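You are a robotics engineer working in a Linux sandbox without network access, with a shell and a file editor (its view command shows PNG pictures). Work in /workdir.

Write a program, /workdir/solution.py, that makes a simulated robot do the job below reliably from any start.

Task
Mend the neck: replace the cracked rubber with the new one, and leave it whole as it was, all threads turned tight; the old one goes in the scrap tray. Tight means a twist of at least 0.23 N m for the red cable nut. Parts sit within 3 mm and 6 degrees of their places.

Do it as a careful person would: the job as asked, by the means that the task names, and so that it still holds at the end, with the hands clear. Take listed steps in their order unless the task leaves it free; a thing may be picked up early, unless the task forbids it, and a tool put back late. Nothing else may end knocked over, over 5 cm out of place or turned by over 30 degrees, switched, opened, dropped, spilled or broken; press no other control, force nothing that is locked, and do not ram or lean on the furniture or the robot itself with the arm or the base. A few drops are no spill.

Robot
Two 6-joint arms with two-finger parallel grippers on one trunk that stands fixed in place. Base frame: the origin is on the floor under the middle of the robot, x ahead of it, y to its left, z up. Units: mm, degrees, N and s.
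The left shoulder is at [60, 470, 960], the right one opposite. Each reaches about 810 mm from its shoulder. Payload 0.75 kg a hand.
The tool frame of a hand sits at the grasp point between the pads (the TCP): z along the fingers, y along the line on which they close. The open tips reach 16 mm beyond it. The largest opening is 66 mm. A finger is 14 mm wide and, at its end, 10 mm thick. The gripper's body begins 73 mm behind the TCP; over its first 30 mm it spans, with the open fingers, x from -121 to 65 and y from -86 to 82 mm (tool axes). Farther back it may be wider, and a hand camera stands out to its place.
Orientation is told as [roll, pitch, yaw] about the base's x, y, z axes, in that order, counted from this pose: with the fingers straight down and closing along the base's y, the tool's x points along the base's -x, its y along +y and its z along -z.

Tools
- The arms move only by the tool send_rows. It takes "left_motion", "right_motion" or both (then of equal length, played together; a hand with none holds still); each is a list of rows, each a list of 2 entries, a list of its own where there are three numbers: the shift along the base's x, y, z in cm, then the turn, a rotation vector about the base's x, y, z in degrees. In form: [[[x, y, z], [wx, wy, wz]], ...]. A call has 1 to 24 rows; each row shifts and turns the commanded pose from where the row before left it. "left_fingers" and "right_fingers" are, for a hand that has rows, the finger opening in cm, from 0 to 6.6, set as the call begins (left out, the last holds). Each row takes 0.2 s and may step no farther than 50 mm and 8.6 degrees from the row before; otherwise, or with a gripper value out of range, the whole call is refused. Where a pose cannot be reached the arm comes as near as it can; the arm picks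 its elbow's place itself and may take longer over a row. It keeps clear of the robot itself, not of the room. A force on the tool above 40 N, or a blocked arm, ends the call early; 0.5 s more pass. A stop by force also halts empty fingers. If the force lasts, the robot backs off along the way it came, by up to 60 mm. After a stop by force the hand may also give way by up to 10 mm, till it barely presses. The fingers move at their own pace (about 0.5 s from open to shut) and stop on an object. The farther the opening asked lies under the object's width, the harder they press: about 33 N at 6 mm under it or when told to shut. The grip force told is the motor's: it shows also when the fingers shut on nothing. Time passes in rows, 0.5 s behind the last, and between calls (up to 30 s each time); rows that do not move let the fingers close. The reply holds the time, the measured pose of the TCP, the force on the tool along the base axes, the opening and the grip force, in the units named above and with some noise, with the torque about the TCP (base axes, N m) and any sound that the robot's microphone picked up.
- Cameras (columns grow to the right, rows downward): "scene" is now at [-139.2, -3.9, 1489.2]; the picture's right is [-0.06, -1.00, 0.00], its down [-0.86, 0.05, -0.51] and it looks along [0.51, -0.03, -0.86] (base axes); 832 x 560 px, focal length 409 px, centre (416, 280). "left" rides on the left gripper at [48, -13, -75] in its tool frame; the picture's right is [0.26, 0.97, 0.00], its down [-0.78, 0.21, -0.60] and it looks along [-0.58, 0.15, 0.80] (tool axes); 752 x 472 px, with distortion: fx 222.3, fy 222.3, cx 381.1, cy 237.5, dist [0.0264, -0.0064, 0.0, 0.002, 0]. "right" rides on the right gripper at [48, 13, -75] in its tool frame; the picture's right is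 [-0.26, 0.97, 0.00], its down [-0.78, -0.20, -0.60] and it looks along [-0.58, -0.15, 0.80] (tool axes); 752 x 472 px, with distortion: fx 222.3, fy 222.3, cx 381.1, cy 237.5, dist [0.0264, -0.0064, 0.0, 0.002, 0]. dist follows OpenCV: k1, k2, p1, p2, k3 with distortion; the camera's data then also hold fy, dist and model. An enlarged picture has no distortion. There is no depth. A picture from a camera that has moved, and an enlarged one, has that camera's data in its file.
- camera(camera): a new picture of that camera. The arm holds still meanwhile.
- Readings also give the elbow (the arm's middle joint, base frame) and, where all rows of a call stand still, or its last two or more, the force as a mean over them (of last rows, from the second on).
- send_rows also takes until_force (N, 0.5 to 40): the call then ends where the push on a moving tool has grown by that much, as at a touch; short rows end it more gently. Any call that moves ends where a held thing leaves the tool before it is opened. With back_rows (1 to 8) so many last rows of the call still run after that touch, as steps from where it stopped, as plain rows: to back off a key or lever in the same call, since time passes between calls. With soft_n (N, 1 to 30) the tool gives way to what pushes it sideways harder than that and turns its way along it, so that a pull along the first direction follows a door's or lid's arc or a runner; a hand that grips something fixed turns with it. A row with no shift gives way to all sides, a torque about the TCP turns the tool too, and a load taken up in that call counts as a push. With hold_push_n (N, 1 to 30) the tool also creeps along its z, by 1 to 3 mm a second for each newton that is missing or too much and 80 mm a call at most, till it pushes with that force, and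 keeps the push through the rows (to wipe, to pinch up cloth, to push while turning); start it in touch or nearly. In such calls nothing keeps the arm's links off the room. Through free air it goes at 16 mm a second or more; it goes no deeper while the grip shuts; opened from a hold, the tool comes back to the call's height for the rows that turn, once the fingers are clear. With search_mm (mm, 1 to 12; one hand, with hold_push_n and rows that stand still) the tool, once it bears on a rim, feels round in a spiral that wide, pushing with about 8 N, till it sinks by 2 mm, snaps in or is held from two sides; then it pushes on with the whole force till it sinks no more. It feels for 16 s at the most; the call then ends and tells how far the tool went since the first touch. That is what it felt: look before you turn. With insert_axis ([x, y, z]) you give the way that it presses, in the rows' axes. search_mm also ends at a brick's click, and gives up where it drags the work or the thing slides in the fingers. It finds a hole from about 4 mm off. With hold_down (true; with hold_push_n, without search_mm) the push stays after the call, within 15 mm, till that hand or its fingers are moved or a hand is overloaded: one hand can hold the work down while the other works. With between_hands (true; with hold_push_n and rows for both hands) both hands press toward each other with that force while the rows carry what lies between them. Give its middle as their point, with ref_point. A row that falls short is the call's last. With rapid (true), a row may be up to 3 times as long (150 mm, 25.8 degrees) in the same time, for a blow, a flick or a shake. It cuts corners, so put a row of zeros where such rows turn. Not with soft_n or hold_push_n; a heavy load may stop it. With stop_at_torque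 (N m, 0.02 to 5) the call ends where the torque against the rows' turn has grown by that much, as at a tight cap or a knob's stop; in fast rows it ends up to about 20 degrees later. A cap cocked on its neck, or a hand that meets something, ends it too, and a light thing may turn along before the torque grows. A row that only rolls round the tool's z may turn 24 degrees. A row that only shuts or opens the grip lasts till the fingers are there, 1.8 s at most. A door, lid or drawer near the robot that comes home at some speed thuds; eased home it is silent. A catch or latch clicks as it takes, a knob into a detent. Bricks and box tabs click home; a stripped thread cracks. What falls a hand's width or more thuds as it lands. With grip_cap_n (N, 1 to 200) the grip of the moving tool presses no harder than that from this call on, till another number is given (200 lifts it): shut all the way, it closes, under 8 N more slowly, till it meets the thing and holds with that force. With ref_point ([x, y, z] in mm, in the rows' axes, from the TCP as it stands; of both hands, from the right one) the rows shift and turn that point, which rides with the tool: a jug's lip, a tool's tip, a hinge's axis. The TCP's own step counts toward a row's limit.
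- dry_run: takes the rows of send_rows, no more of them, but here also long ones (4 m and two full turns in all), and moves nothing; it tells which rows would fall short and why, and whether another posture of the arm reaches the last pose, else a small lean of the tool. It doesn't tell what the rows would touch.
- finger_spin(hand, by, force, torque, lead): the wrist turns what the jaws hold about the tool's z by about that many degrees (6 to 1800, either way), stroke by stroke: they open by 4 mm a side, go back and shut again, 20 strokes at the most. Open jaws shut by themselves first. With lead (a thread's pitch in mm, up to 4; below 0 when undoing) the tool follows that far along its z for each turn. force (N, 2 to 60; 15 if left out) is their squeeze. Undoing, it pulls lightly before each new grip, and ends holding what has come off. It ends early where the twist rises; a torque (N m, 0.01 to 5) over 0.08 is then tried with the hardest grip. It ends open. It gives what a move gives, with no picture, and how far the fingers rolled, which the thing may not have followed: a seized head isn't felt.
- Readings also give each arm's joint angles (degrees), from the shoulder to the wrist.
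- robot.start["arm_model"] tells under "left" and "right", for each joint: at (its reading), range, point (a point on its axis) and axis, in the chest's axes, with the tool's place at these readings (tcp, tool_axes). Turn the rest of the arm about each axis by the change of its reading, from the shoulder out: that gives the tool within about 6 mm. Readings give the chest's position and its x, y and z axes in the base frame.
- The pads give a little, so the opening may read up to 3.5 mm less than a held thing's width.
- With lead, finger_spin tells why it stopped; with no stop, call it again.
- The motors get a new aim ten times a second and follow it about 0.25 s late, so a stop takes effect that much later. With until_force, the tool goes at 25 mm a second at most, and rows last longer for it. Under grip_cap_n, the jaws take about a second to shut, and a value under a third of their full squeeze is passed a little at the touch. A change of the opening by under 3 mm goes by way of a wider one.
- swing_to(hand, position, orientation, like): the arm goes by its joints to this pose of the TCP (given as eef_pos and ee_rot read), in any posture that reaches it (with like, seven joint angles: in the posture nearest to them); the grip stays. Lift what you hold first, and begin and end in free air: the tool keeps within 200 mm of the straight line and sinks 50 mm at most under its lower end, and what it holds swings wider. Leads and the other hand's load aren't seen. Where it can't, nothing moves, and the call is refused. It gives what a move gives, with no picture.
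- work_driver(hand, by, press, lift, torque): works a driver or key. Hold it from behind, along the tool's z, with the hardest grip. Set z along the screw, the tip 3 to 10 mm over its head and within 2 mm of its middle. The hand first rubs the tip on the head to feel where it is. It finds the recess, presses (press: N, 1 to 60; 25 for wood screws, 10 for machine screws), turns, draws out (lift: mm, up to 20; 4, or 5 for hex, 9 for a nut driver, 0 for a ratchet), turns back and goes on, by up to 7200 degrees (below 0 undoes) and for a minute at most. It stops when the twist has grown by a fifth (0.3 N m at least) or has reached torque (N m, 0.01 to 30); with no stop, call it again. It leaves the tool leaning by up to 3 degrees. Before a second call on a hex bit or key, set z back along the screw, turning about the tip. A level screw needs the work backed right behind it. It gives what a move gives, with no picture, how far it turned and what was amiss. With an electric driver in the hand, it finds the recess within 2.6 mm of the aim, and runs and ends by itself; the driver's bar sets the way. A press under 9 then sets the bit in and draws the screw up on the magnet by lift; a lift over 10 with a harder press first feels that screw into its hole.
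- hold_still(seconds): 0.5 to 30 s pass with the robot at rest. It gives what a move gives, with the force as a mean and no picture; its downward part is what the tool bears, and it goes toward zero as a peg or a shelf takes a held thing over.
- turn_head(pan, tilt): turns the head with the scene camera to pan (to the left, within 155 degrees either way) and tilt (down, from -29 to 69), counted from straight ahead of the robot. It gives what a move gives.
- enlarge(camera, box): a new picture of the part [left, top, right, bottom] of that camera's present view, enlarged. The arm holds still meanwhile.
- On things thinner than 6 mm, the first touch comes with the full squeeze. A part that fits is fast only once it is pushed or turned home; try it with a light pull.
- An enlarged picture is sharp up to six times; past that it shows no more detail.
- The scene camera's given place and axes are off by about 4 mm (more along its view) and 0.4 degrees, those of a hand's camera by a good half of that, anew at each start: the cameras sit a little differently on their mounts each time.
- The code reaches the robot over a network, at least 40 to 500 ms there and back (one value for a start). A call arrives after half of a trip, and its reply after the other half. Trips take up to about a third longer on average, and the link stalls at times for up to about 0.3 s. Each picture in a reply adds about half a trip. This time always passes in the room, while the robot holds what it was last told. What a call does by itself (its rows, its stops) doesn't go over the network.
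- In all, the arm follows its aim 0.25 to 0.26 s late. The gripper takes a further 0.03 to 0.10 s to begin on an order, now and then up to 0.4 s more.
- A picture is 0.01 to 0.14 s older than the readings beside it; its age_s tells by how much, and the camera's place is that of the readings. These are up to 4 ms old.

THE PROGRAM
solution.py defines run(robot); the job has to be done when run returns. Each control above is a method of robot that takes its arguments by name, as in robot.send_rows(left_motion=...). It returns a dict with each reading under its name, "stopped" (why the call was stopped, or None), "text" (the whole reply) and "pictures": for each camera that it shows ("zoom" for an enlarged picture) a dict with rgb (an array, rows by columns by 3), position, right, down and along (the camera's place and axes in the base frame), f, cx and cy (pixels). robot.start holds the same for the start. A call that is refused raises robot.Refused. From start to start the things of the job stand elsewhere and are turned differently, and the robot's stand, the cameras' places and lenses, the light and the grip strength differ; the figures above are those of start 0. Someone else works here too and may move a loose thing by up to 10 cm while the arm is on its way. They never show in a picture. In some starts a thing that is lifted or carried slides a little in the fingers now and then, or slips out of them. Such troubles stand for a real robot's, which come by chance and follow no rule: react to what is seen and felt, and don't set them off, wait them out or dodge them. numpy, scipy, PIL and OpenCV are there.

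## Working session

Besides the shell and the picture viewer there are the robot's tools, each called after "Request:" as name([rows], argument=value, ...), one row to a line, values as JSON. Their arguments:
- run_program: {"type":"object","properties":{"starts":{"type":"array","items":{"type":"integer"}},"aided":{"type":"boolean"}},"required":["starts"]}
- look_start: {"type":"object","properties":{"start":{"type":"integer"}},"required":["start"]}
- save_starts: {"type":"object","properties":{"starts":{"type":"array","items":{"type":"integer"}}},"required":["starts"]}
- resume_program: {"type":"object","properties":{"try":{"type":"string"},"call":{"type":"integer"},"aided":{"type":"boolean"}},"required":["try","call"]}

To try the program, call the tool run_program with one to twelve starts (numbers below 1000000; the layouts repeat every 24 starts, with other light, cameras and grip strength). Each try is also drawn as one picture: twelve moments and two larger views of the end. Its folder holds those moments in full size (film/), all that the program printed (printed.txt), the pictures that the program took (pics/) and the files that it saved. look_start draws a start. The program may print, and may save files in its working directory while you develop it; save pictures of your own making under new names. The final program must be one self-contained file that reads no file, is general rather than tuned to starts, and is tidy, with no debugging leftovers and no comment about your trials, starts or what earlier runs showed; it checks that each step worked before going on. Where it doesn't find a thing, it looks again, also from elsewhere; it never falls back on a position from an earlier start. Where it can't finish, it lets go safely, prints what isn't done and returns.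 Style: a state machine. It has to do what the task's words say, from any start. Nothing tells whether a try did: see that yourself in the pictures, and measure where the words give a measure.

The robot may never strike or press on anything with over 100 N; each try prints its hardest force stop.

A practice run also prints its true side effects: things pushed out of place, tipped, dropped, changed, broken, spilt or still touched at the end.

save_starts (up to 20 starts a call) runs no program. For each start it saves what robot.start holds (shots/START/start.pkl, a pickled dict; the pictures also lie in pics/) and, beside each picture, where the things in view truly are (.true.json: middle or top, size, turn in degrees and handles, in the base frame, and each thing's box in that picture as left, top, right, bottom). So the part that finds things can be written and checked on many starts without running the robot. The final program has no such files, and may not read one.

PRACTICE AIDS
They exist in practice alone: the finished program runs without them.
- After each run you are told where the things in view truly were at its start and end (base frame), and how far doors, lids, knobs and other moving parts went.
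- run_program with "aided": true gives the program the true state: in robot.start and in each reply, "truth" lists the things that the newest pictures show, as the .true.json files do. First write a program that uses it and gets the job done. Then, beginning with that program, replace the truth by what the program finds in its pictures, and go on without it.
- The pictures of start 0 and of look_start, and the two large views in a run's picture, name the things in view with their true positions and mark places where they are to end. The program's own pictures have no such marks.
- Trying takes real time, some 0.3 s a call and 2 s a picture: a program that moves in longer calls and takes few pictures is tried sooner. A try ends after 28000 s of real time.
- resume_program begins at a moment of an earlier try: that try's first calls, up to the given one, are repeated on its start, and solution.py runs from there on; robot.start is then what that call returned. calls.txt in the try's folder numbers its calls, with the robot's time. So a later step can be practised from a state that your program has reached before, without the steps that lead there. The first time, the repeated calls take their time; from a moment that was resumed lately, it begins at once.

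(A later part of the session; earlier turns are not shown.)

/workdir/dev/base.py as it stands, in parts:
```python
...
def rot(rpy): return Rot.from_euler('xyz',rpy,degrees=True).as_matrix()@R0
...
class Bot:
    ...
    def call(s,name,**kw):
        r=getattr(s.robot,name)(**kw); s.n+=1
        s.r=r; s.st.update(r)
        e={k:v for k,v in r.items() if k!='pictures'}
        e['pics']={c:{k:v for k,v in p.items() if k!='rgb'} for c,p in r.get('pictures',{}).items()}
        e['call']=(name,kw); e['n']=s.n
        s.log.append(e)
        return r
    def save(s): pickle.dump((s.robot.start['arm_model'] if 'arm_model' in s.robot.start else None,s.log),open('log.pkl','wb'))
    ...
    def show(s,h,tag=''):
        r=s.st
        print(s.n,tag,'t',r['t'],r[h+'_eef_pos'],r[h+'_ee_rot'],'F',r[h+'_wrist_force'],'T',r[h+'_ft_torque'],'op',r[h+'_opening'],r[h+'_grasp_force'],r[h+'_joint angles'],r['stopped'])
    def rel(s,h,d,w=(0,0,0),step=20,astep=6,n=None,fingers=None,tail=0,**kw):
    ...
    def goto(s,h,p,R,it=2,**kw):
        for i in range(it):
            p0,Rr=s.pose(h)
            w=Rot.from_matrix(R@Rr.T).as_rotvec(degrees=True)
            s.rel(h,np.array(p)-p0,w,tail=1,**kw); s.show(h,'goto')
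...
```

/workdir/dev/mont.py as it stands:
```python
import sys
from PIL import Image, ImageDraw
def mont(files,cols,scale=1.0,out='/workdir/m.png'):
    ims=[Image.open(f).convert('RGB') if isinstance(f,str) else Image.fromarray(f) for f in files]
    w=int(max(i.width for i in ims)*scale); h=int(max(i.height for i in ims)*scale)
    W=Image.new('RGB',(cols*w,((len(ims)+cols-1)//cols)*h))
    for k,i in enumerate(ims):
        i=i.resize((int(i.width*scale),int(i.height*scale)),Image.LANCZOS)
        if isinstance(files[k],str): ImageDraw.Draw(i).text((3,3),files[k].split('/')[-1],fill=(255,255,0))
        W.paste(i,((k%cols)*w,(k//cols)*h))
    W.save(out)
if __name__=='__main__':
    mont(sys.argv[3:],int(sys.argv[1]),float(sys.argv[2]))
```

View /workdir/m.png

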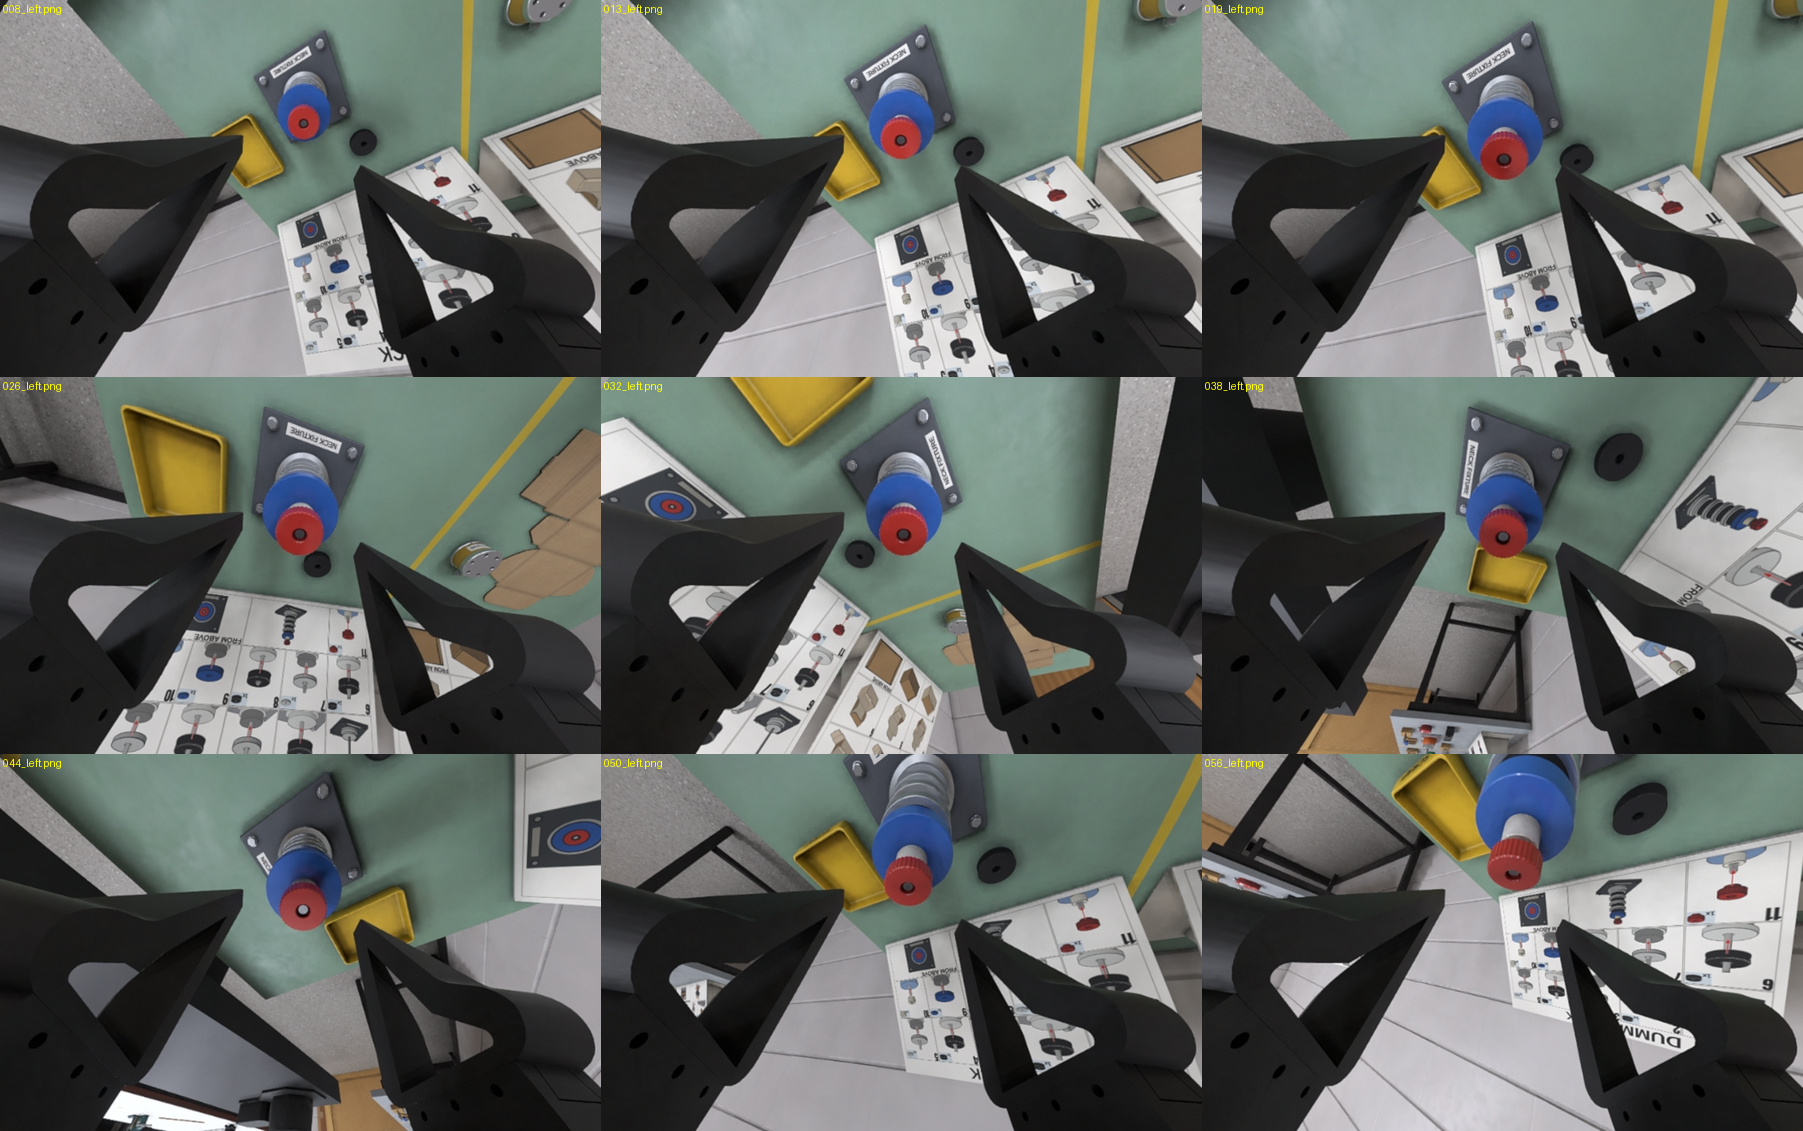

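```bash
cd /workdir; ls runs/004_start0/pics/*_zoom.png | tr '\n' ' '; python3 dev/mont.py 3 0.75 $(ls runs/004_start0/pics/*_zoom.png | sed -n '3,7p;9p')
```

```text
runs/004_start0/pics/009_zoom.png runs/004_start0/pics/015_zoom.png runs/004_start0/pics/020_zoom.png runs/004_start0/pics/027_zoom.png runs/004_start0/pics/033_zoom.png runs/004_start0/pics/039_zoom.png runs/004_start0/pics/045_zoom.png runs/004_start0/pics/051_zoom.png runs/004_start0/pics/057_zoom.png runs/004_start0/pics/063_zoom.png 
```

View /workdir/m.png

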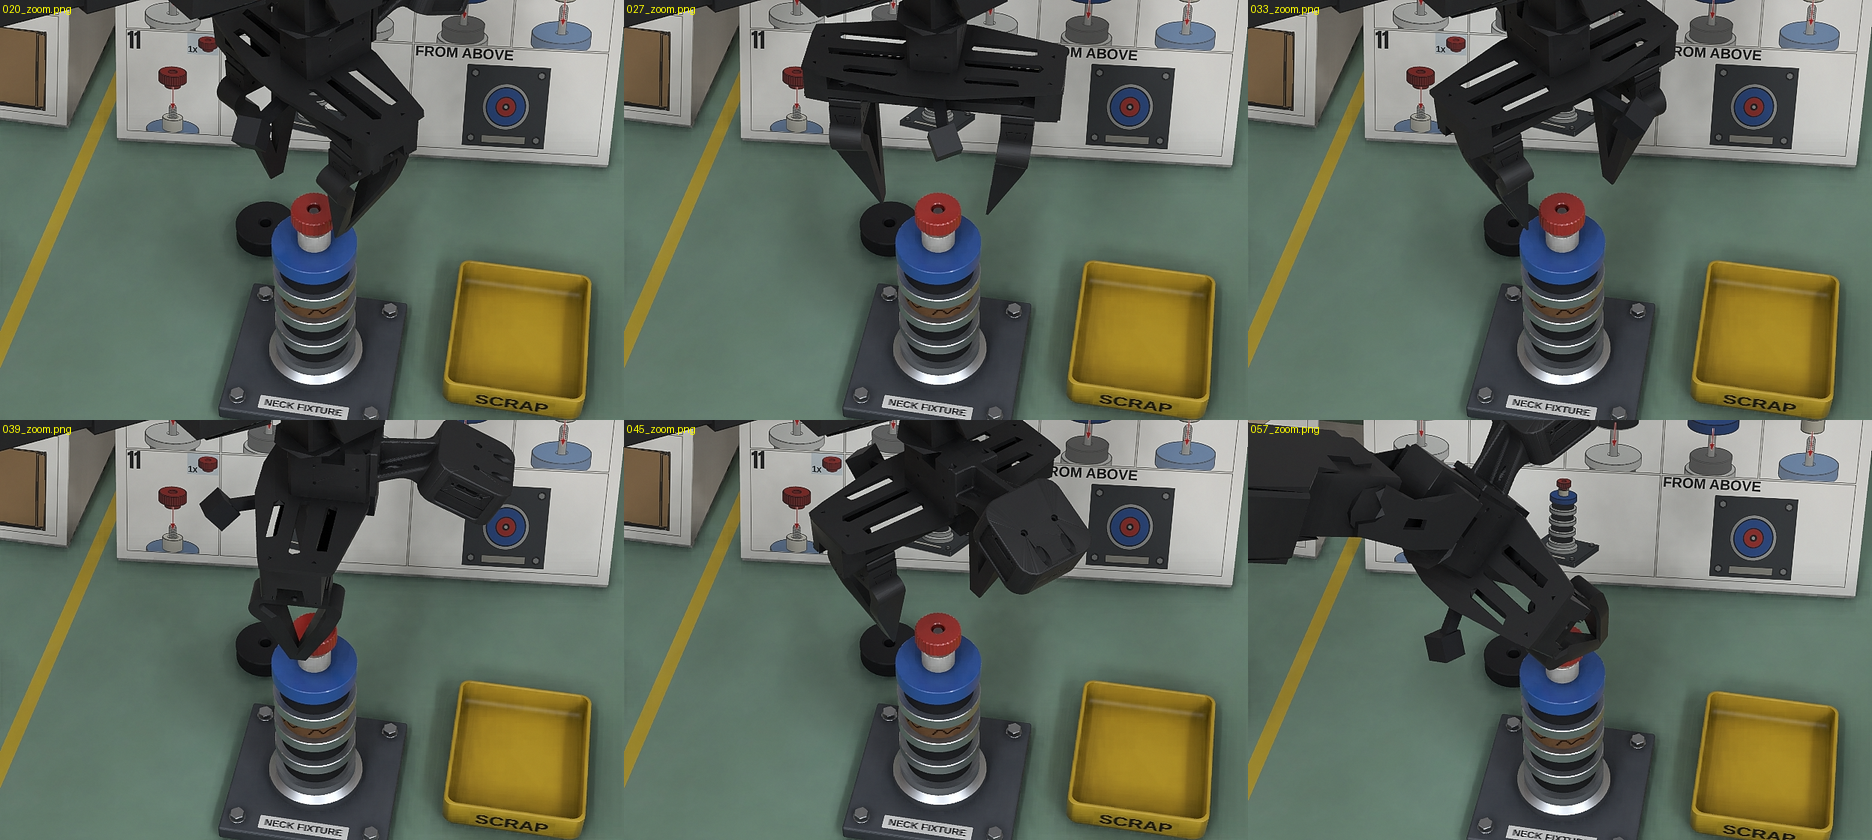

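```bash
cd /workdir; cat > dev/v0.py <<'EOF'
import numpy as np, cv2, json, glob, pickle
from scipy.spatial.transform import Rotation as Rot
from scipy.optimize import least_squares
def load(f):
    j=json.load(open(f.replace('.png','.json'))); j['rgb']=cv2.imread(f)[:,:,::-1].copy(); return j
def camof(j): return np.array(j['position'],float),np.array([j['right'],j['down'],j['along']],float)
def project(j,C,R,X):
    d=(np.asarray(X,float)-C)@R.T; x=d[...,0]/d[...,2]; y=d[...,1]/d[...,2]
    if 'dist' in j and j['dist'] is not None:
        k1,k2,p1,p2,k3=j['dist']; r2=x*x+y*y; g=1+k1*r2+k2*r2*r2
        x,y=x*g+2*p1*x*y+p2*(r2+2*x*x),y*g+p1*(r2+2*y*y)+2*p2*x*y
    return np.stack([j['cx']+j['f']*x,j['cy']+j['f']*y],-1)
def back(j,C,R,uv,z):
    d=np.array([(uv[0]-j['cx'])/j['f'],(uv[1]-j['cy'])/j['f'],1])@R
    return C+d*(z-C[2])/d[2]
EOF
python3 -c "
import sys; sys.path.insert(0,'dev')
from v0 import *
j=load('runs/003_start0/pics/004_zoom.png'); C,R=camof(j)
print(project(j,C,R,[[435,123,905],[555,186,756]]))
print(back(j,C,R,(417,121),905),back(j,C,R,(324,150),756))
o=back(j,C,R,(417,121),905)-[435,123,905]
for z in (748,750,752):
  print(z,[np.round(back(j,C,R,p,z)-o-[435,123,0],1) for p in [(302,266),(595,304),(236,503),(551,546)]])
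print([np.round(back(j,C,R,p,757)-o-[435,123,0],1) for p in [(324,282),(563,314),(271,474),(525,511)]])
im=cv2.resize(j['rgb'][80:560,220:620],None,fx=2.5,fy=2.5,interpolation=cv2.INTER_CUBIC); cv2.imwrite('m.png',im[:,:,::-1])
"
```

```text
[[416.13829876 137.45357306]
 [323.75382874 162.74643011]]
[442.77039106 124.13040824 905.        ] [562.32665212 187.42675149 756.        ]
748 [array([ 61.1,  60.6, 748. ]), array([ 61.7, -60.5, 748. ]), array([-59.5,  60.2, 748. ]), array([-58.3, -60.1, 748. ])]
750 [array([ 59.4,  60.1, 750. ]), array([ 60. , -60.6, 750. ]), array([-60.9,  59.7, 750. ]), array([-59.7, -60.3, 750. ])]
752 [array([ 57.7,  59.7, 752. ]), array([ 58.3, -60.7, 752. ]), array([-62.2,  59.3, 752. ]), array([-61. , -60.4, 752. ])]
[array([ 46.7,  48. , 757. ]), array([ 46.7, -49.2, 757. ]), array([-50.3,  48.2, 757. ]), array([-50.5, -48.9, 757. ])]
```

View /workdir/m.png

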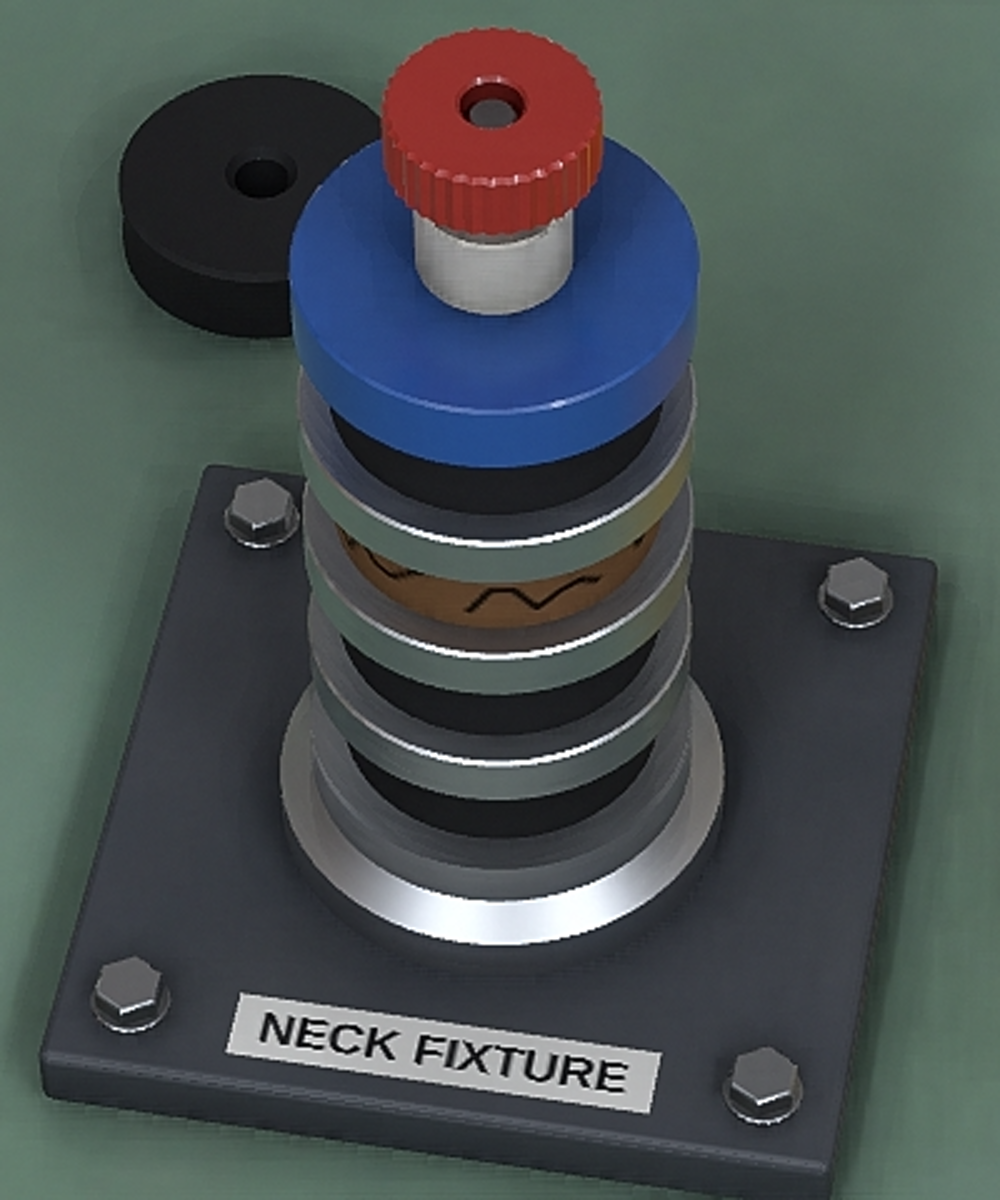

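```bash
cd /workdir; cat > dev/v1.py <<'EOF'
import numpy as np, cv2, json, glob, pickle
from scipy.spatial.transform import Rotation as Rot
UP=np.array([0,0,1.])
def load(f):
    j=json.load(open(f.replace('.png','.json'))); j['rgb']=cv2.imread(f)[:,:,::-1].copy(); return j
def unit(v): return v/np.linalg.norm(v,axis=-1,keepdims=True)
def rv(w): return Rot.from_rotvec(w).as_matrix()
class View:
    def __init__(s,j):
        s.C=np.array(j['position'],float); R=np.array([j['right'],j['down'],j['along']],float)
        u,_,vt=np.linalg.svd(R); s.R=u@vt
        s.f,s.cx,s.cy=j['f'],j['cx'],j['cy']; rgb=j['rgb']
        if j.get('dist') is not None:
            K=np.array([[s.f,0,s.cx-.5],[0,s.f,s.cy-.5],[0,0,1]]); rgb=cv2.undistort(rgb,K,np.array(j['dist'],float))
        s.rgb=rgb; s.img=cv2.GaussianBlur(rgb.astype(np.float32),(0,0),0.7)
    def px(s,X):
        d=(np.asarray(X,float)-s.C)@s.R.T
        return np.stack([s.cx-.5+s.f*d[...,0]/d[...,2],s.cy-.5+s.f*d[...,1]/d[...,2]],-1)
    def ray(s,uv):
        uv=np.asarray(uv,float)
        return np.stack([(uv[...,0]-s.cx+.5)/s.f,(uv[...,1]-s.cy+.5)/s.f,np.ones(uv.shape[:-1])],-1)@s.R
    def at(s,uv,z):
        d=s.ray(uv); return s.C+d*((z-s.C[2])/d[...,2])[...,None]
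    def sample(s,uv):
        uv=uv.astype(np.float32); sh=uv.shape[:-1]; uv=uv.reshape(sh[0],-1,2)
        return cv2.remap(s.img,uv[...,0],uv[...,1],cv2.INTER_LINEAR,borderMode=cv2.BORDER_REPLICATE).reshape(*sh,3)
def hidden(C,X,cyls):
    out=np.zeros(len(X),bool); D=X-C; L=np.linalg.norm(D,axis=1); D=D/L[:,None]
    for (b,a,r,h) in cyls:
        o=C-b; oz=o@a; dz=D@a; op=o-oz*a; dp=D-dz[:,None]*a
        A=(dp*dp).sum(1)+1e-12; B=dp@op; disc=B*B-A*(op@op-r*r); q=np.sqrt(np.maximum(disc,0))
        dz=np.where(abs(dz)<1e-9,1e-9,dz); z0,z1=(0-oz)/dz,(h-oz)/dz
        t0=np.maximum((-B-q)/A,np.minimum(z0,z1)); t1=np.minimum(np.minimum((-B+q)/A,np.maximum(z0,z1)),L-1.0)
        out|=(disc>0)&(t1>t0)
    return out
def ring(c,a,r,n=72):
    e1=unit(np.cross(a,[0.3,1,0.1])); e2=np.cross(a,e1); t=np.arange(n)*2*np.pi/n
    N=np.cos(t)[:,None]*e1+np.sin(t)[:,None]*e2
    return c+r*N,np.cross(a,N),N
def seg(a,b,n):
    t=(np.arange(n)+.5)/n; a=np.array(a,float); b=np.array(b,float)
    return a+t[:,None]*(b-a),np.tile(unit(b-a),(n,1))
def measure(v,X,T,rng):
    uv=v.px(X); t=unit(v.px(X+0.1*T)-uv); n=np.stack([-t[:,1],t[:,0]],1)
    st=max(0.5,rng/16); k=np.arange(-int(rng/st)-2,int(rng/st)+3)*st
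    P=uv[:,None,None]+k[None,:,None,None]*n[:,None,None]+np.array([-1.,0,1.])[None,None,:,None]*t[:,None,None]
    I=v.sample(P).mean(2); G=np.linalg.norm(I[:,2:]-I[:,:-2],axis=2)/(2*st); k=k[1:-1]
    pk=(G[:,1:-1]>=G[:,2:])&(G[:,1:-1]>G[:,:-2])
    sc=np.where(pk,np.minimum(G[:,1:-1],25)*np.exp(-0.5*(k[1:-1]/rng*1.2)**2),0); i=sc.argmax(1)+1; r=np.arange(len(X))
    a,b,c=G[r,i-1],G[r,i],G[r,i+1]; d=k[i]+st*0.5*(a-c)/np.minimum(a-2*b+c,-1e-6)
    H,W=v.img.shape[:2]; ok=(sc.max(1)>2)&(uv[:,0]>2)&(uv[:,0]<W-3)&(uv[:,1]>2)&(uv[:,1]<H-3)
    return uv+np.where(ok,d,0)[:,None]*n,n,np.where(ok,np.minimum(b/15,1),0)
LAB=[-52.5,-39.5,-31,31]
def neck_model(C,N,stack):
    cyls=[(N+[0,0,z0],UP,r,z1-z0) for r,z0,z1 in stack]; Xs=[];Ts=[];ids=[]
    for i,(b,a,r,h) in enumerate(cyls):
        if i in (0,1): continue
        X,T,M=ring(b+h*a,a,r-0.2); m=((C-X)*M).sum(1)<0; Xs.append(X[m]);Ts.append(T[m]);ids+= [f't{i}']*m.sum()
        X,T,M=ring(b,a,r-0.2); m=((C-X)*M).sum(1)>0; Xs.append(X[m]);Ts.append(T[m]);ids+= [f'b{i}']*m.sum()
    for k in range(4):
        o=Rot.from_euler('z',90*k,degrees=True).as_matrix(); out=o[:,0]; side=o[:,1]
        z=740 if (C-N)@out>60 else 750
        X,T=seg(N+60*out-55*side+[0,0,z],N+60*out+55*side+[0,0,z],30); Xs.append(X);Ts.append(T);ids+=[f'p{k}_{z}']*30
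    x0,x1,y0,y1=LAB
    for k,(a,b,n) in enumerate([((x0,y0),(x0,y1),20),((x1,y0),(x1,y1),20),((x0,y0),(x1,y0),4),((x0,y1),(x1,y1),4)]):
        X,T=seg(N+[*a,750],N+[*b,750],n); Xs.append(X);Ts.append(T);ids+=[f'l{k}']*n
    X=np.vstack(Xs);T=np.vstack(Ts);ids=np.array(ids)
    m=~hidden(C,X,[(b+.3*a,a,r-.6,h-.6) for b,a,r,h in cyls])
    return X[m],T[m],ids[m]
STACK=[(35,750,760),(28.5,760,772),(24,772,788),(28.5,788,797),(24,797,813),(28.5,813,822),(24,822,838),(28.5,838,847),(24,847,863),(28.5,863,875),(11,875,889),(15,893,905)]
def fit_cam(v,N,rngs,stack=STACK,prior=(20,0.1),sel=None):
    C0,R0=v.C.copy(),v.R.copy()
    for rng in rngs:
        X,T,ids=neck_model(v.C,N,stack)
        if sel is not None:
            m=np.array([sel(i) for i in ids]); X,T,ids=X[m],T[m],ids[m]
        q,n,w=measure(v,X,T,rng)
        for it in range(3):
            res=((v.px(X)-q)*n).sum(1)
            d=(X-v.C)@v.R.T
            g=np.stack([n[:,0],n[:,1],-(n[:,0]*d[:,0]+n[:,1]*d[:,1])/d[:,2]],1)*v.f/d[:,2:3]@v.R
            J=np.hstack([-g,-np.cross(X-v.C,g)])
            s=max(rng/4,0.4); W=w/(1+(res/s)**2)**2/s**2
            x=np.r_[v.C-C0,Rot.from_matrix(v.R.T@R0).as_rotvec()]
            P=np.diag([prior[0]**-2]*3+[prior[1]**-2]*3)
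            H=J.T@(J*W[:,None])+P; dx=-np.linalg.solve(H,J.T@(W*res)+P@x)
            v.C=v.C+dx[:3]; v.R=v.R@rv(dx[3:]).T
    return X,ids,res,w,np.linalg.inv(H)
def draw(v,X,col=None,sc=2,box=None):
    im=cv2.resize(v.rgb,None,fx=sc,fy=sc,interpolation=cv2.INTER_CUBIC)
    for i,p in enumerate((v.px(X)+.5)*sc-.5): cv2.circle(im,(int(p[0]*16),int(p[1]*16)),14,(0,255,0) if col is None or col[i] else (255,0,255),-1,cv2.LINE_AA,4)
    if box: im=im[box[1]*sc:box[3]*sc,box[0]*sc:box[2]*sc]
    return im
EOF
cat > dev/a1.py <<'EOF'
import sys; sys.path.insert(0,'dev')
from v1 import *; from mont import mont
np.set_printoptions(precision=2,suppress=True,linewidth=150)
N=np.array([435,123,0.]); ims=[]
def redc(v,X):
    r=v.rgb.astype(int); m=((r[...,0]>1.8*r[...,1])&(r[...,0]>1.8*r[...,2])&(r[...,0]>70)).astype(np.uint8)
    n,l,st,c=cv2.connectedComponentsWithStats(m); i=1+st[1:,4].argmax(); return c[i]
for f in ['runs/003_start0/pics/004_zoom.png']+sorted(glob.glob('runs/004_start0/pics/*_left.png'))[1:]:
    v=View(load(f)); C0,R0=v.C.copy(),v.R.copy()
    a=unit(v.ray(redc(v,0))); b=unit(N+[0,0,900]-v.C)
    if 'zoom' in f: v.R=v.R@rv(np.cross(a,b)).T
    else: v.C=v.C+(b-a)*np.linalg.norm(N+[0,0,900]-v.C)
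    X,ids,res,w,cov=fit_cam(v,N,[12,10,8,6,4,3,2,1.5,1.5],prior=(4,.01) if 'zoom' in f else (10,.1))
    E=v.R.T@R0; tcp=C0+ (np.array([-48,13,75.])@np.array([[0.26,0.97,0],[-0.78,0.21,-0.6],[-0.58,0.15,0.8]]).T)@R0
    print(f[-12:],'dC',v.C-C0,'dTCP',v.C+E@(tcp-C0)-tcp,'rot',Rot.from_matrix(E).as_rotvec(degrees=True),'inl',np.mean(abs(res[w>0])<.7).round(2),np.sqrt(np.diag(cov))*[1,1,1,57,57,57])
    if 'zoom' in f:
        print({i:round(float(np.median(res[ids==i])),2) for i in sorted(set(ids))}); cv2.imwrite('m2.png',draw(v,X,(abs(res)<.7)&(w>0),2,(220,80,620,560))[:,:,::-1])
    else: ims.append(draw(v,X,(abs(res)<.7)&(w>0),2,(280,0,480,240)))
mont(ims,5)
EOF
python3 dev/a1.py
```

```text
004_zoom.png dC [ 3.96 -0.91 -0.74] dTCP [ 3.37 -0.81 -1.27] rot [-0.   0.5  0.1] inl 0.82 [0.51 0.49 0.21 0.01 0.03 0.05]
{np.str_('b10'): -0.05, np.str_('b11'): 0.0, np.str_('b2'): 0.04, np.str_('b3'): -0.71, np.str_('b4'): 0.05, np.str_('b5'): -0.59, np.str_('b6'): 0.27, np.str_('b7'): -0.34, np.str_('b8'): 0.53, np.str_('b9'): -0.14, np.str_('l0'): -0.0, np.str_('l1'): 0.0, np.str_('l2'): -0.39, np.str_('l3'): 0.52, np.str_('p0_750'): 0.37, np.str_('p1_750'): -0.0, np.str_('p2_740'): 0.49, np.str_('p3_740'): -0.06, np.str_('t11'): -0.07, np.str_('t3'): -0.57, np.str_('t5'): -0.72, np.str_('t7'): -0.55, np.str_('t9'): 0.14}
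008_left.png dC [-3.56  2.07  0.14] dTCP [-2.35  2.7   0.66] rot [-0.36 -0.49  1.42] inl 0.7 [0.24 0.26 0.28 0.05 0.05 0.14]
013_left.png dC [-1.75  1.11  1.18] dTCP [-0.84  1.82  1.5 ] rot [-0.26 -0.29  1.36] inl 0.69 [0.18 0.2  0.17 0.05 0.05 0.13]
019_left.png dC [-2.4   1.71  1.81] dTCP [-1.21  2.26  2.35] rot [-0.41 -0.47  1.39] inl 0.72 [0.16 0.17 0.13 0.04 0.05 0.12]
026_left.png dC [-4.32  0.27  0.48] dTCP [-3.23  1.77  1.47] rot [-0.12 -1.21  1.98] inl 0.72 [0.14 0.15 0.14 0.04 0.04 0.11]
032_left.png dC [-3.56 -0.88  2.08] dTCP [-3.73  0.07  2.57] rot [ 0.23 -0.74  1.51] inl 0.63 [0.15 0.19 0.14 0.05 0.04 0.12]
038_left.png dC [-0.08  0.51  1.84] dTCP [0.75 0.7  1.86] rot [-0.13  0.41  1.65] inl 0.83 [0.12 0.14 0.11 0.04 0.03 0.09]
044_left.png dC [-0.29  0.09  1.54] dTCP [ 0.63 -0.8   1.75] rot [-0.1   0.32  1.77] inl 0.81 [0.14 0.14 0.11 0.04 0.03 0.09]
050_left.png dC [-4.36  9.88 -2.04] dTCP [-4.09  4.68  2.45] rot [-2.29 -2.67 -2.96] inl 0.68 [0.32 0.41 0.1  0.06 0.06 0.3 ]
056_left.png dC [ 0.39  4.59 -0.41] dTCP [-0.35  2.86  0.91] rot [-1.59  0.05 -0.82] inl 0.8 [0.79 0.81 0.21 0.1  0.12 0.67]
062_left.png dC [0.24 0.8  1.79] dTCP [-0.    1.86  1.61] rot [0.22 0.31 1.48] inl 0.78 [0.14 0.12 0.15 0.04 0.04 0.11]
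```

View /workdir/m.png

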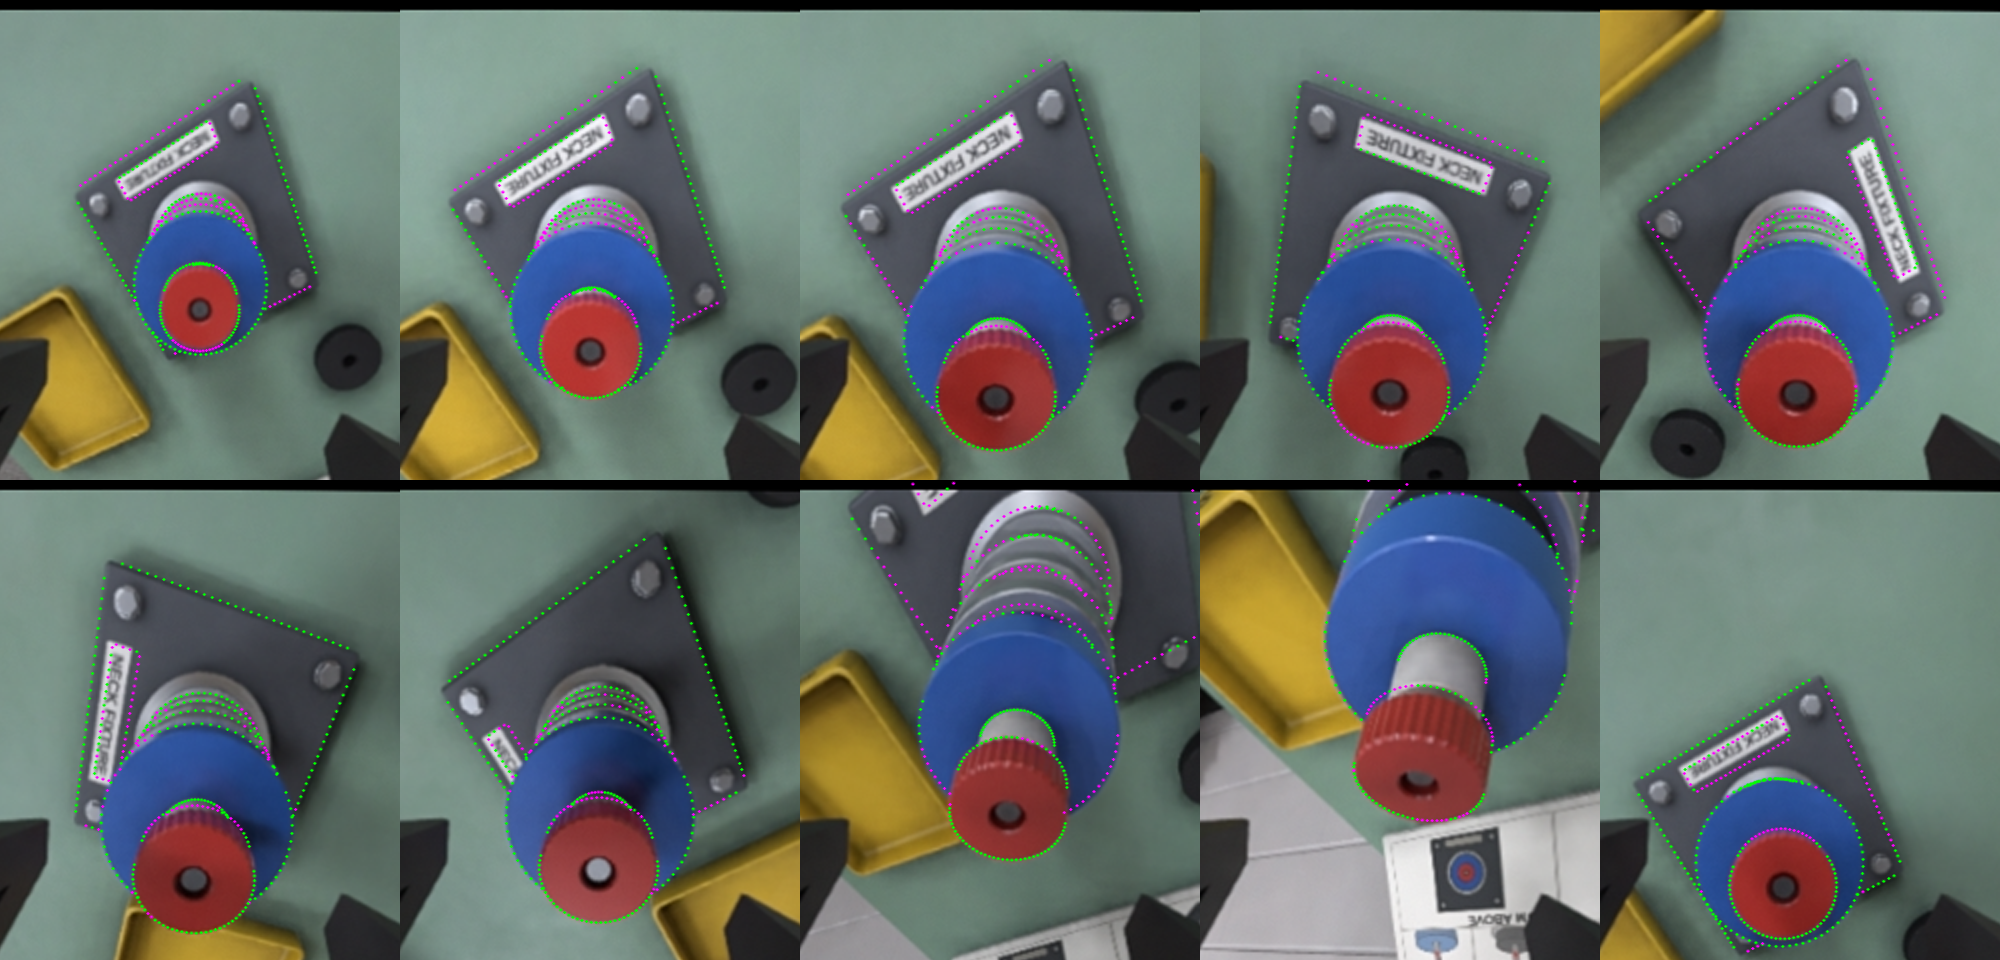

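```bash
cd /workdir; cat > dev/e2.py <<'EOF'
def run(robot):
    b=Bot(robot)
    b.rel('right',[-40,-200,20])
    h='left'
    R=Rot.from_euler('z',-43,degrees=True).as_matrix()@rot([0,0,0])
    b.goto(h,[380,270,950],R,it=1); b.goto(h,[380,270,850],R,it=1)
    for op in (66,48,22,0):
        b.rel(h,[0,0,0],n=4,fingers=op); b.show(h)
        r=b.call('enlarge',camera=h,box=[286,120,474,238])
    print({k:v for k,v in r['pictures']['zoom'].items() if k!='rgb'})
    b.goto(h,[435,123,1000],R,it=1,fingers=66)
    b.goto(h,[435,123,950],R,it=1)
    for ax in range(3):
        print('axis',ax)
        for s in [1]*6+[-1]*10+[1]*4:
            d=np.zeros(3); d[ax]=s*1.5
            b.rel(h,d,n=1); b.show(h)
    print('still')
    for i in range(3):
        b.rel(h,[0,0,0],n=5); b.show(h)
    for i in range(2):
        b.call('hold_still',seconds=5); b.show(h)
    b.save()
EOF
cat dev/base.py dev/e2.py > solution.py
```

```text
(no output)
```

Request:
run_program(starts=[0])

```text
start 0: the program ran to its end; ended at 101 s after 78 calls; force stops 0; side effects: none; picture: runs/005_start0/film.png
truly, at the start (base frame, mm): rubber middle [435.0, 123.0, 780.0], turned -90.0 degrees; neck disc middle [435.0, 123.0, 792.0], turned -90.0 degrees; rubber middle [435.0, 123.0, 805.0], turned -90.0 degrees; neck disc middle [435.0, 123.0, 817.0], turned -90.0 degrees; rubber middle [555.0, 186.0, 748.0], turned 151.0 degrees; neck disc middle [435.0, 123.0, 842.0], turned -90.0 degrees; rubber middle [435.0, 123.0, 855.0], turned -90.0 degrees; blue head plate middle [435.0, 123.0, 869.0], turned -90.0 degrees; cable bushing middle [435.0, 123.0, 882.0], turned -90.0 degrees; red cable nut middle [435.0, 123.0, 897.0], turned -90.0 degrees; cracked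 rubber middle [435.0, 123.0, 830.0], turned -90.0 degrees; neck scrap top [475.0, -22.0, 744.0], turned -90.0 degrees; load cell middle [469.0, 423.0, 758.0], turned -90.0 degrees; brown mailer right inner wall middle [329.0, 440.0, 741.0], turned to -0.0 degrees (shut 90.0, open 0.0); brown mailer right wall top middle [329.0, 467.0, 741.0], turned to -0.0 degrees (shut 90.0, open 0.0); scrap tray middle [475.0, -22.0, 752.0], turned -90.0 degrees
truly, at the end (base frame, mm): rubber middle [435.0, 123.0, 780.0], turned -90.0 degrees; neck disc middle [435.0, 123.0, 792.0], turned -90.0 degrees; rubber middle [435.0, 123.0, 805.0], turned -90.0 degrees; neck disc middle [435.0, 123.0, 817.0], turned -90.0 degrees; rubber middle [555.0, 186.0, 748.0], turned 151.0 degrees; neck disc middle [435.0, 123.0, 842.0], turned -90.0 degrees; rubber middle [435.0, 123.0, 855.0], turned -90.0 degrees; blue head plate middle [435.0, 123.0, 869.0], turned -90.0 degrees; cable bushing middle [435.0, 123.0, 882.0], turned -90.0 degrees; red cable nut middle [435.0, 123.0, 897.0], turned -90.0 degrees; cracked rubber middle [435.0, 123.0, 830.0], turned -90.0 degrees; neck scrap top [475.0, -22.0, 744.0], turned -90.0 degrees; scrap tray middle [475.0, -22.0, 752.0], turned -90.0 degrees; leaflet middle [755.0, 135.0, 873.0], turned -85.0 degrees; load cell middle [469.0, 423.0, 758.0], turned -90.0 degrees; brown mailer right inner wall middle [329.0, 440.0, 741.0], turned to -0.0 degrees (shut 90.0, open 0.0)
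truly, parts that move: brown mailer right inner wall turns from 90 (shut) to 0 (open) degrees: -0 at the start, -0 to -0 on the way, -0 at the end; brown mailer right wall top turns from 90 (shut) to 0 (open) degrees: -0 at the start, -0 to -0 on the way, -0 at the end; brown mailer right outer wall turns from 90 (shut) to 0 (open) degrees: -0 at the start, -0 to -0 on the way, -0 at the end
6] T [0.07, 0.08, 0.0] op 66.1 0.0 [43.1, 33.8, 0.0, 61.2, -0.3, 85.8, 0.1] None
63  t 73.4 [435.4, 120.7, 949.4] [0.3, 0.6, -42.9] F [3.1, -3.6, 1.4] T [0.05, 0.08, 0.0] op 66.1 0.1 [43.1, 33.8, 0.0, 61.5, -0.3, 85.4, 0.1] None
64  t 74.4 [435.0, 121.0, 947.5] [0.3, 0.7, -43.0] F [4.0, -3.5, 0.7] T [0.06, 0.06, 0.02] op 66.1 0.0 [43.1, 33.7, 0.0, 61.8, -0.3, 85.2, 0.1] None
65  t 75.4 [435.4, 120.6, 947.5] [0.3, 0.5, -42.9] F [3.2, -2.1, 1.4] T [0.07, 0.06, -0.04] op 66.1 0.0 [43.1, 33.7, 0.0, 61.9, -0.3, 85.0, 0.1] None
66  t 76.5 [436.0, 120.4, 947.0] [0.3, 0.3, -42.9] F [2.1, -2.0, 1.7] T [0.09, 0.02, 0.04] op 66.1 0.0 [43.1, 33.7, 0.0, 61.9, -0.3, 84.7, 0.1] None
67  t 77.5 [435.7, 120.5, 944.9] [0.3, 0.4, -42.9] F [2.7, -2.9, 1.3] T [0.04, 0.07, 0.01] op 66.1 0.1 [43.1, 33.7, 0.0, 62.4, -0.3, 84.3, 0.1] None
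68  t 78.5 [435.8, 120.8, 944.2] [0.3, 0.3, -42.9] F [2.2, -3.1, 1.4] T [0.08, 0.05, 0.01] op 66.1 0.0 [43.1, 33.7, 0.0, 62.5, -0.3, 84.1, 0.1] None
69  t 79.6 [435.3, 121.1, 941.6] [0.3, 0.4, -42.9] F [1.5, -2.3, 0.0] T [0.02, 0.04, -0.02] op 66.1 0.1 [43.0, 33.7, 0.0, 63.0, -0.3, 83.7, 0.1] None
70  t 80.7 [435.1, 121.4, 941.6] [0.3, 0.5, -42.9] F [-0.6, 1.0, -1.3] T [-0.06, -0.07, -0.02] op 66.1 0.0 [43.0, 33.7, 0.0, 63.0, -0.3, 83.8, 0.1] None
71  t 81.6 [434.6, 121.8, 941.7] [0.3, 0.8, -42.9] F [-1.9, 1.3, -1.4] T [-0.06, -0.09, -0.01] op 66.1 0.0 [43.0, 33.7, 0.0, 63.0, -0.3, 84.1, 0.1] None
72  t 82.7 [434.2, 122.2, 942.0] [0.3, 0.9, -42.9] F [-1.5, 0.9, -1.4] T [-0.07, -0.05, -0.01] op 66.1 0.0 [43.0, 33.7, 0.0, 62.9, -0.3, 84.3, 0.1] None
73  t 83.8 [433.8, 122.3, 942.9] [0.3, 1.0, -42.9] F [-1.5, 2.2, -1.7] T [-0.05, -0.06, 0.01] op 66.1 0.1 [43.0, 33.7, 0.0, 62.8, -0.3, 84.6, 0.1] None
still
74  t 85.5 [434.0, 122.1, 943.4] [0.3, 0.9, -42.9] F [-2.2, 2.5, -1.5] T [-0.05, -0.07, 0.0] op 66.1 0.0 [43.0, 33.7, 0.0, 62.7, -0.3, 84.6, 0.1] None
75  t 87.4 [434.1, 122.3, 944.1] [0.3, 0.9, -42.9] F [-0.2, 0.3, -1.5] T [-0.03, -0.07, -0.01] op 66.1 0.1 [43.0, 33.7, 0.0, 62.6, -0.3, 84.6, 0.1] None
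76  t 89.2 [434.3, 122.2, 944.5] [0.3, 0.8, -42.9] F [-0.5, 0.9, -0.8] T [-0.07, -0.06, 0.0] op 66.1 0.1 [43.0, 33.7, 0.0, 62.6, -0.3, 84.6, 0.1] None
77  t 95.0 [434.8, 121.9, 945.4] [0.3, 0.7, -42.9] F [-0.7, 1.0, -1.6] T [-0.05, -0.02, -0.03] op 66.1 0.1 [43.0, 33.6, 0.0, 62.5, -0.3, 84.7, 0.1] None
78  t 100.8 [434.9, 122.0, 945.8] [0.3, 0.7, -42.9] F [1.3, -1.0, 0.1] T [0.02, -0.02, 0.0] op 66.1 0.0 [43.0, 33.6, 0.0, 62.5, -0.3, 84.7, 0.1] None
```

```bash
cd /workdir; cat > dev/a2.py <<'EOF'
import pickle,sys,numpy as np
am,log=pickle.load(open('runs/005_start0/log.pkl','rb'))
c=np.zeros(3)
for e in log[12:]:
    n,kw=e['call']
    if n=='send_rows' and e['n']>13: c+=10*np.sum([r[0] for r in kw['left_motion']],0)
    j=e['left_joint angles']
    if e['n']<74 and e['n']%1==0 and e['n']<54: print(e['n'],c.round(1),(np.array(e['left_eef_pos'])-[435,123,950]).round(1),e['left_ee_rot'][:2],j[:2],j[3:6])
EOF
python3 dev/a2.py; python3 dev/mont.py 2 1 runs/005_start0/pics/*_zoom.png; cat runs/005_start0/pics/*_zoom.json | head -c 300
```

```text
13 [0. 0. 0.] [ 1.5 -1.2 -1. ] [0.2, 0.3] [42.9, 33.4] [62.1, -0.2, 84.8]
14 [1.5 0.  0. ] [ 1.4 -1.2 -1.1] [0.2, 0.3] [42.9, 33.4] [62.1, -0.2, 84.8]
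15 [3. 0. 0.] [ 1.5 -1.3 -0.5] [0.3, 0.3] [42.9, 33.4] [62.0, -0.3, 84.9]
16 [4.5 0.  0. ] [ 1.4 -1.4  0.6] [0.3, 0.2] [42.9, 33.4] [61.7, -0.3, 85.0]
17 [6. 0. 0.] [ 3.2 -1.4  1. ] [0.3, 0.2] [42.7, 33.7] [61.1, -0.3, 85.3]
18 [7.5 0.  0. ] [ 5.2 -1.6  1.4] [0.3, 0.2] [42.6, 34.1] [60.6, -0.3, 85.6]
19 [9. 0. 0.] [ 6.6 -2.   1.2] [0.3, 0.1] [42.6, 34.4] [60.0, -0.3, 85.8]
20 [7.5 0.  0. ] [ 7.  -2.2  1.2] [0.3, 0.1] [42.5, 34.4] [60.0, -0.3, 85.7]
21 [6. 0. 0.] [ 7.  -2.   0.5] [0.3, 0.1] [42.5, 34.4] [60.1, -0.3, 85.6]
22 [4.5 0.  0. ] [ 6.  -1.3 -1.9] [0.3, 0.4] [42.5, 34.4] [60.6, -0.3, 85.4]
23 [3. 0. 0.] [ 4.5  0.  -5. ] [0.3, 0.8] [42.5, 34.4] [61.2, -0.3, 85.3]
24 [1.5 0.  0. ] [ 3.4  0.2 -7.4] [0.3, 1.0] [42.6, 34.4] [61.7, -0.3, 85.0]
25 [0. 0. 0.] [ 1.7 -0.6 -8. ] [0.3, 1.1] [42.8, 34.4] [61.8, -0.3, 85.0]
26 [-1.5  0.   0. ] [  0.3   0.  -11. ] [0.3, 1.4] [42.9, 34.3] [62.5, -0.3, 84.7]
27 [-3.  0.  0.] [ -1.1  -0.7 -10.3] [0.3, 1.4] [43.0, 34.1] [62.7, -0.3, 84.7]
28 [-4.5  0.   0. ] [ -2.1  -0.3 -11.2] [0.3, 1.4] [43.1, 33.8] [63.3, -0.3, 84.2]
29 [-6.  0.  0.] [ -4.9  -1.  -10.8] [0.3, 1.3] [43.4, 33.5] [63.8, -0.3, 84.0]
30 [-4.5  0.   0. ] [ -5.   -1.  -10.7] [0.3, 1.3] [43.4, 33.5] [63.8, -0.3, 84.0]
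31 [-3.  0.  0.] [ -5.2  -0.8 -10.4] [0.3, 1.4] [43.4, 33.5] [63.8, -0.3, 84.1]
32 [-1.5  0.   0. ] [-4.3 -1.1 -9. ] [0.3, 1.2] [43.3, 33.4] [63.6, -0.3, 84.2]
33 [0. 0. 0.] [-3.  -0.8 -7.3] [0.3, 1.0] [43.2, 33.4] [63.3, -0.3, 84.3]
34 [0.  1.5 0. ] [-2.4 -0.1 -6.9] [0.3, 1.0] [43.1, 33.4] [63.2, -0.3, 84.4]
35 [0. 3. 0.] [-1.5  0.6 -6.7] [0.3, 0.9] [43.0, 33.4] [63.2, -0.3, 84.4]
36 [0.  4.5 0. ] [-1.2  1.4 -7.5] [0.3, 1.0] [42.9, 33.4] [63.4, -0.3, 84.2]
37 [0. 6. 0.] [ -1.5   3.1 -10.4] [0.3, 1.3] [42.7, 33.3] [64.0, -0.3, 83.9]
38 [0.  7.5 0. ] [ -1.2   4.3 -11. ] [0.3, 1.4] [42.6, 33.3] [64.3, -0.3, 83.8]
39 [0. 9. 0.] [ -1.3   5.5 -10.4] [0.3, 1.4] [42.6, 33.1] [64.5, -0.3, 83.8]
40 [0.  7.5 0. ] [ -0.8   6.  -10.2] [0.3, 1.3] [42.5, 33.1] [64.5, -0.3, 83.8]
41 [0. 6. 0.] [-0.7  5.8 -9.1] [0.3, 1.3] [42.5, 33.0] [64.3, -0.3, 84.0]
42 [0.  4.5 0. ] [ 0.   5.1 -7.5] [0.3, 1.0] [42.5, 33.0] [64.0, -0.3, 84.0]
43 [0. 3. 0.] [ 0.2  3.7 -5.4] [0.3, 0.7] [42.6, 33.0] [63.7, -0.3, 84.1]
44 [0.  1.5 0. ] [ 0.5  2.1 -2.3] [0.3, 0.5] [42.7, 33.0] [63.1, -0.3, 84.5]
45 [0. 0. 0.] [0.8 0.7 0.1] [0.3, 0.3] [42.8, 33.0] [62.6, -0.3, 84.7]
46 [ 0.  -1.5  0. ] [-0.4 -1.1  0.2] [0.3, 0.2] [43.0, 33.1] [62.4, -0.3, 84.7]
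47 [ 0. -3.  0.] [ 0.8 -2.9  1.3] [0.3, 0.2] [43.1, 33.5] [61.5, -0.3, 85.2]
48 [ 0.  -4.5  0. ] [ 0.1 -4.5  0.5] [0.3, 0.2] [43.3, 33.7] [61.4, -0.3, 85.2]
49 [ 0. -6.  0.] [ 0.6 -5.   0.7] [0.3, 0.2] [43.3, 33.9] [61.0, -0.3, 85.3]
50 [ 0.  -4.5  0. ] [ 0.5 -5.1  0.5] [0.3, 0.2] [43.3, 33.9] [61.0, -0.3, 85.4]
51 [ 0. -3.  0.] [ 0.5 -5.1  0.4] [0.3, 0.2] [43.3, 33.9] [61.0, -0.3, 85.4]
52 [ 0.  -1.5  0. ] [-0.1 -4.6 -1. ] [0.3, 0.4] [43.3, 33.9] [61.3, -0.3, 85.2]
53 [0. 0. 0.] [ 0.1 -3.7 -2.7] [0.3, 0.5] [43.2, 33.9] [61.6, -0.3, 85.1]
{"position": [338.0, 295.7, 921.7], "right": [0.4714, 0.8819, -0.0054], "down": [0.7055, -0.3734, 0.6024], "along": [0.5293, -0.2878, -0.7982], "f": 893.2, "cx": 381.2, "cy": 469.3, "age_s": 0.019}{"position": [337.2, 296.3, 921.0], "right": [0.4726, 0.8812, -0.0016], "down": [0.7081, -0.3787, 0.595
```

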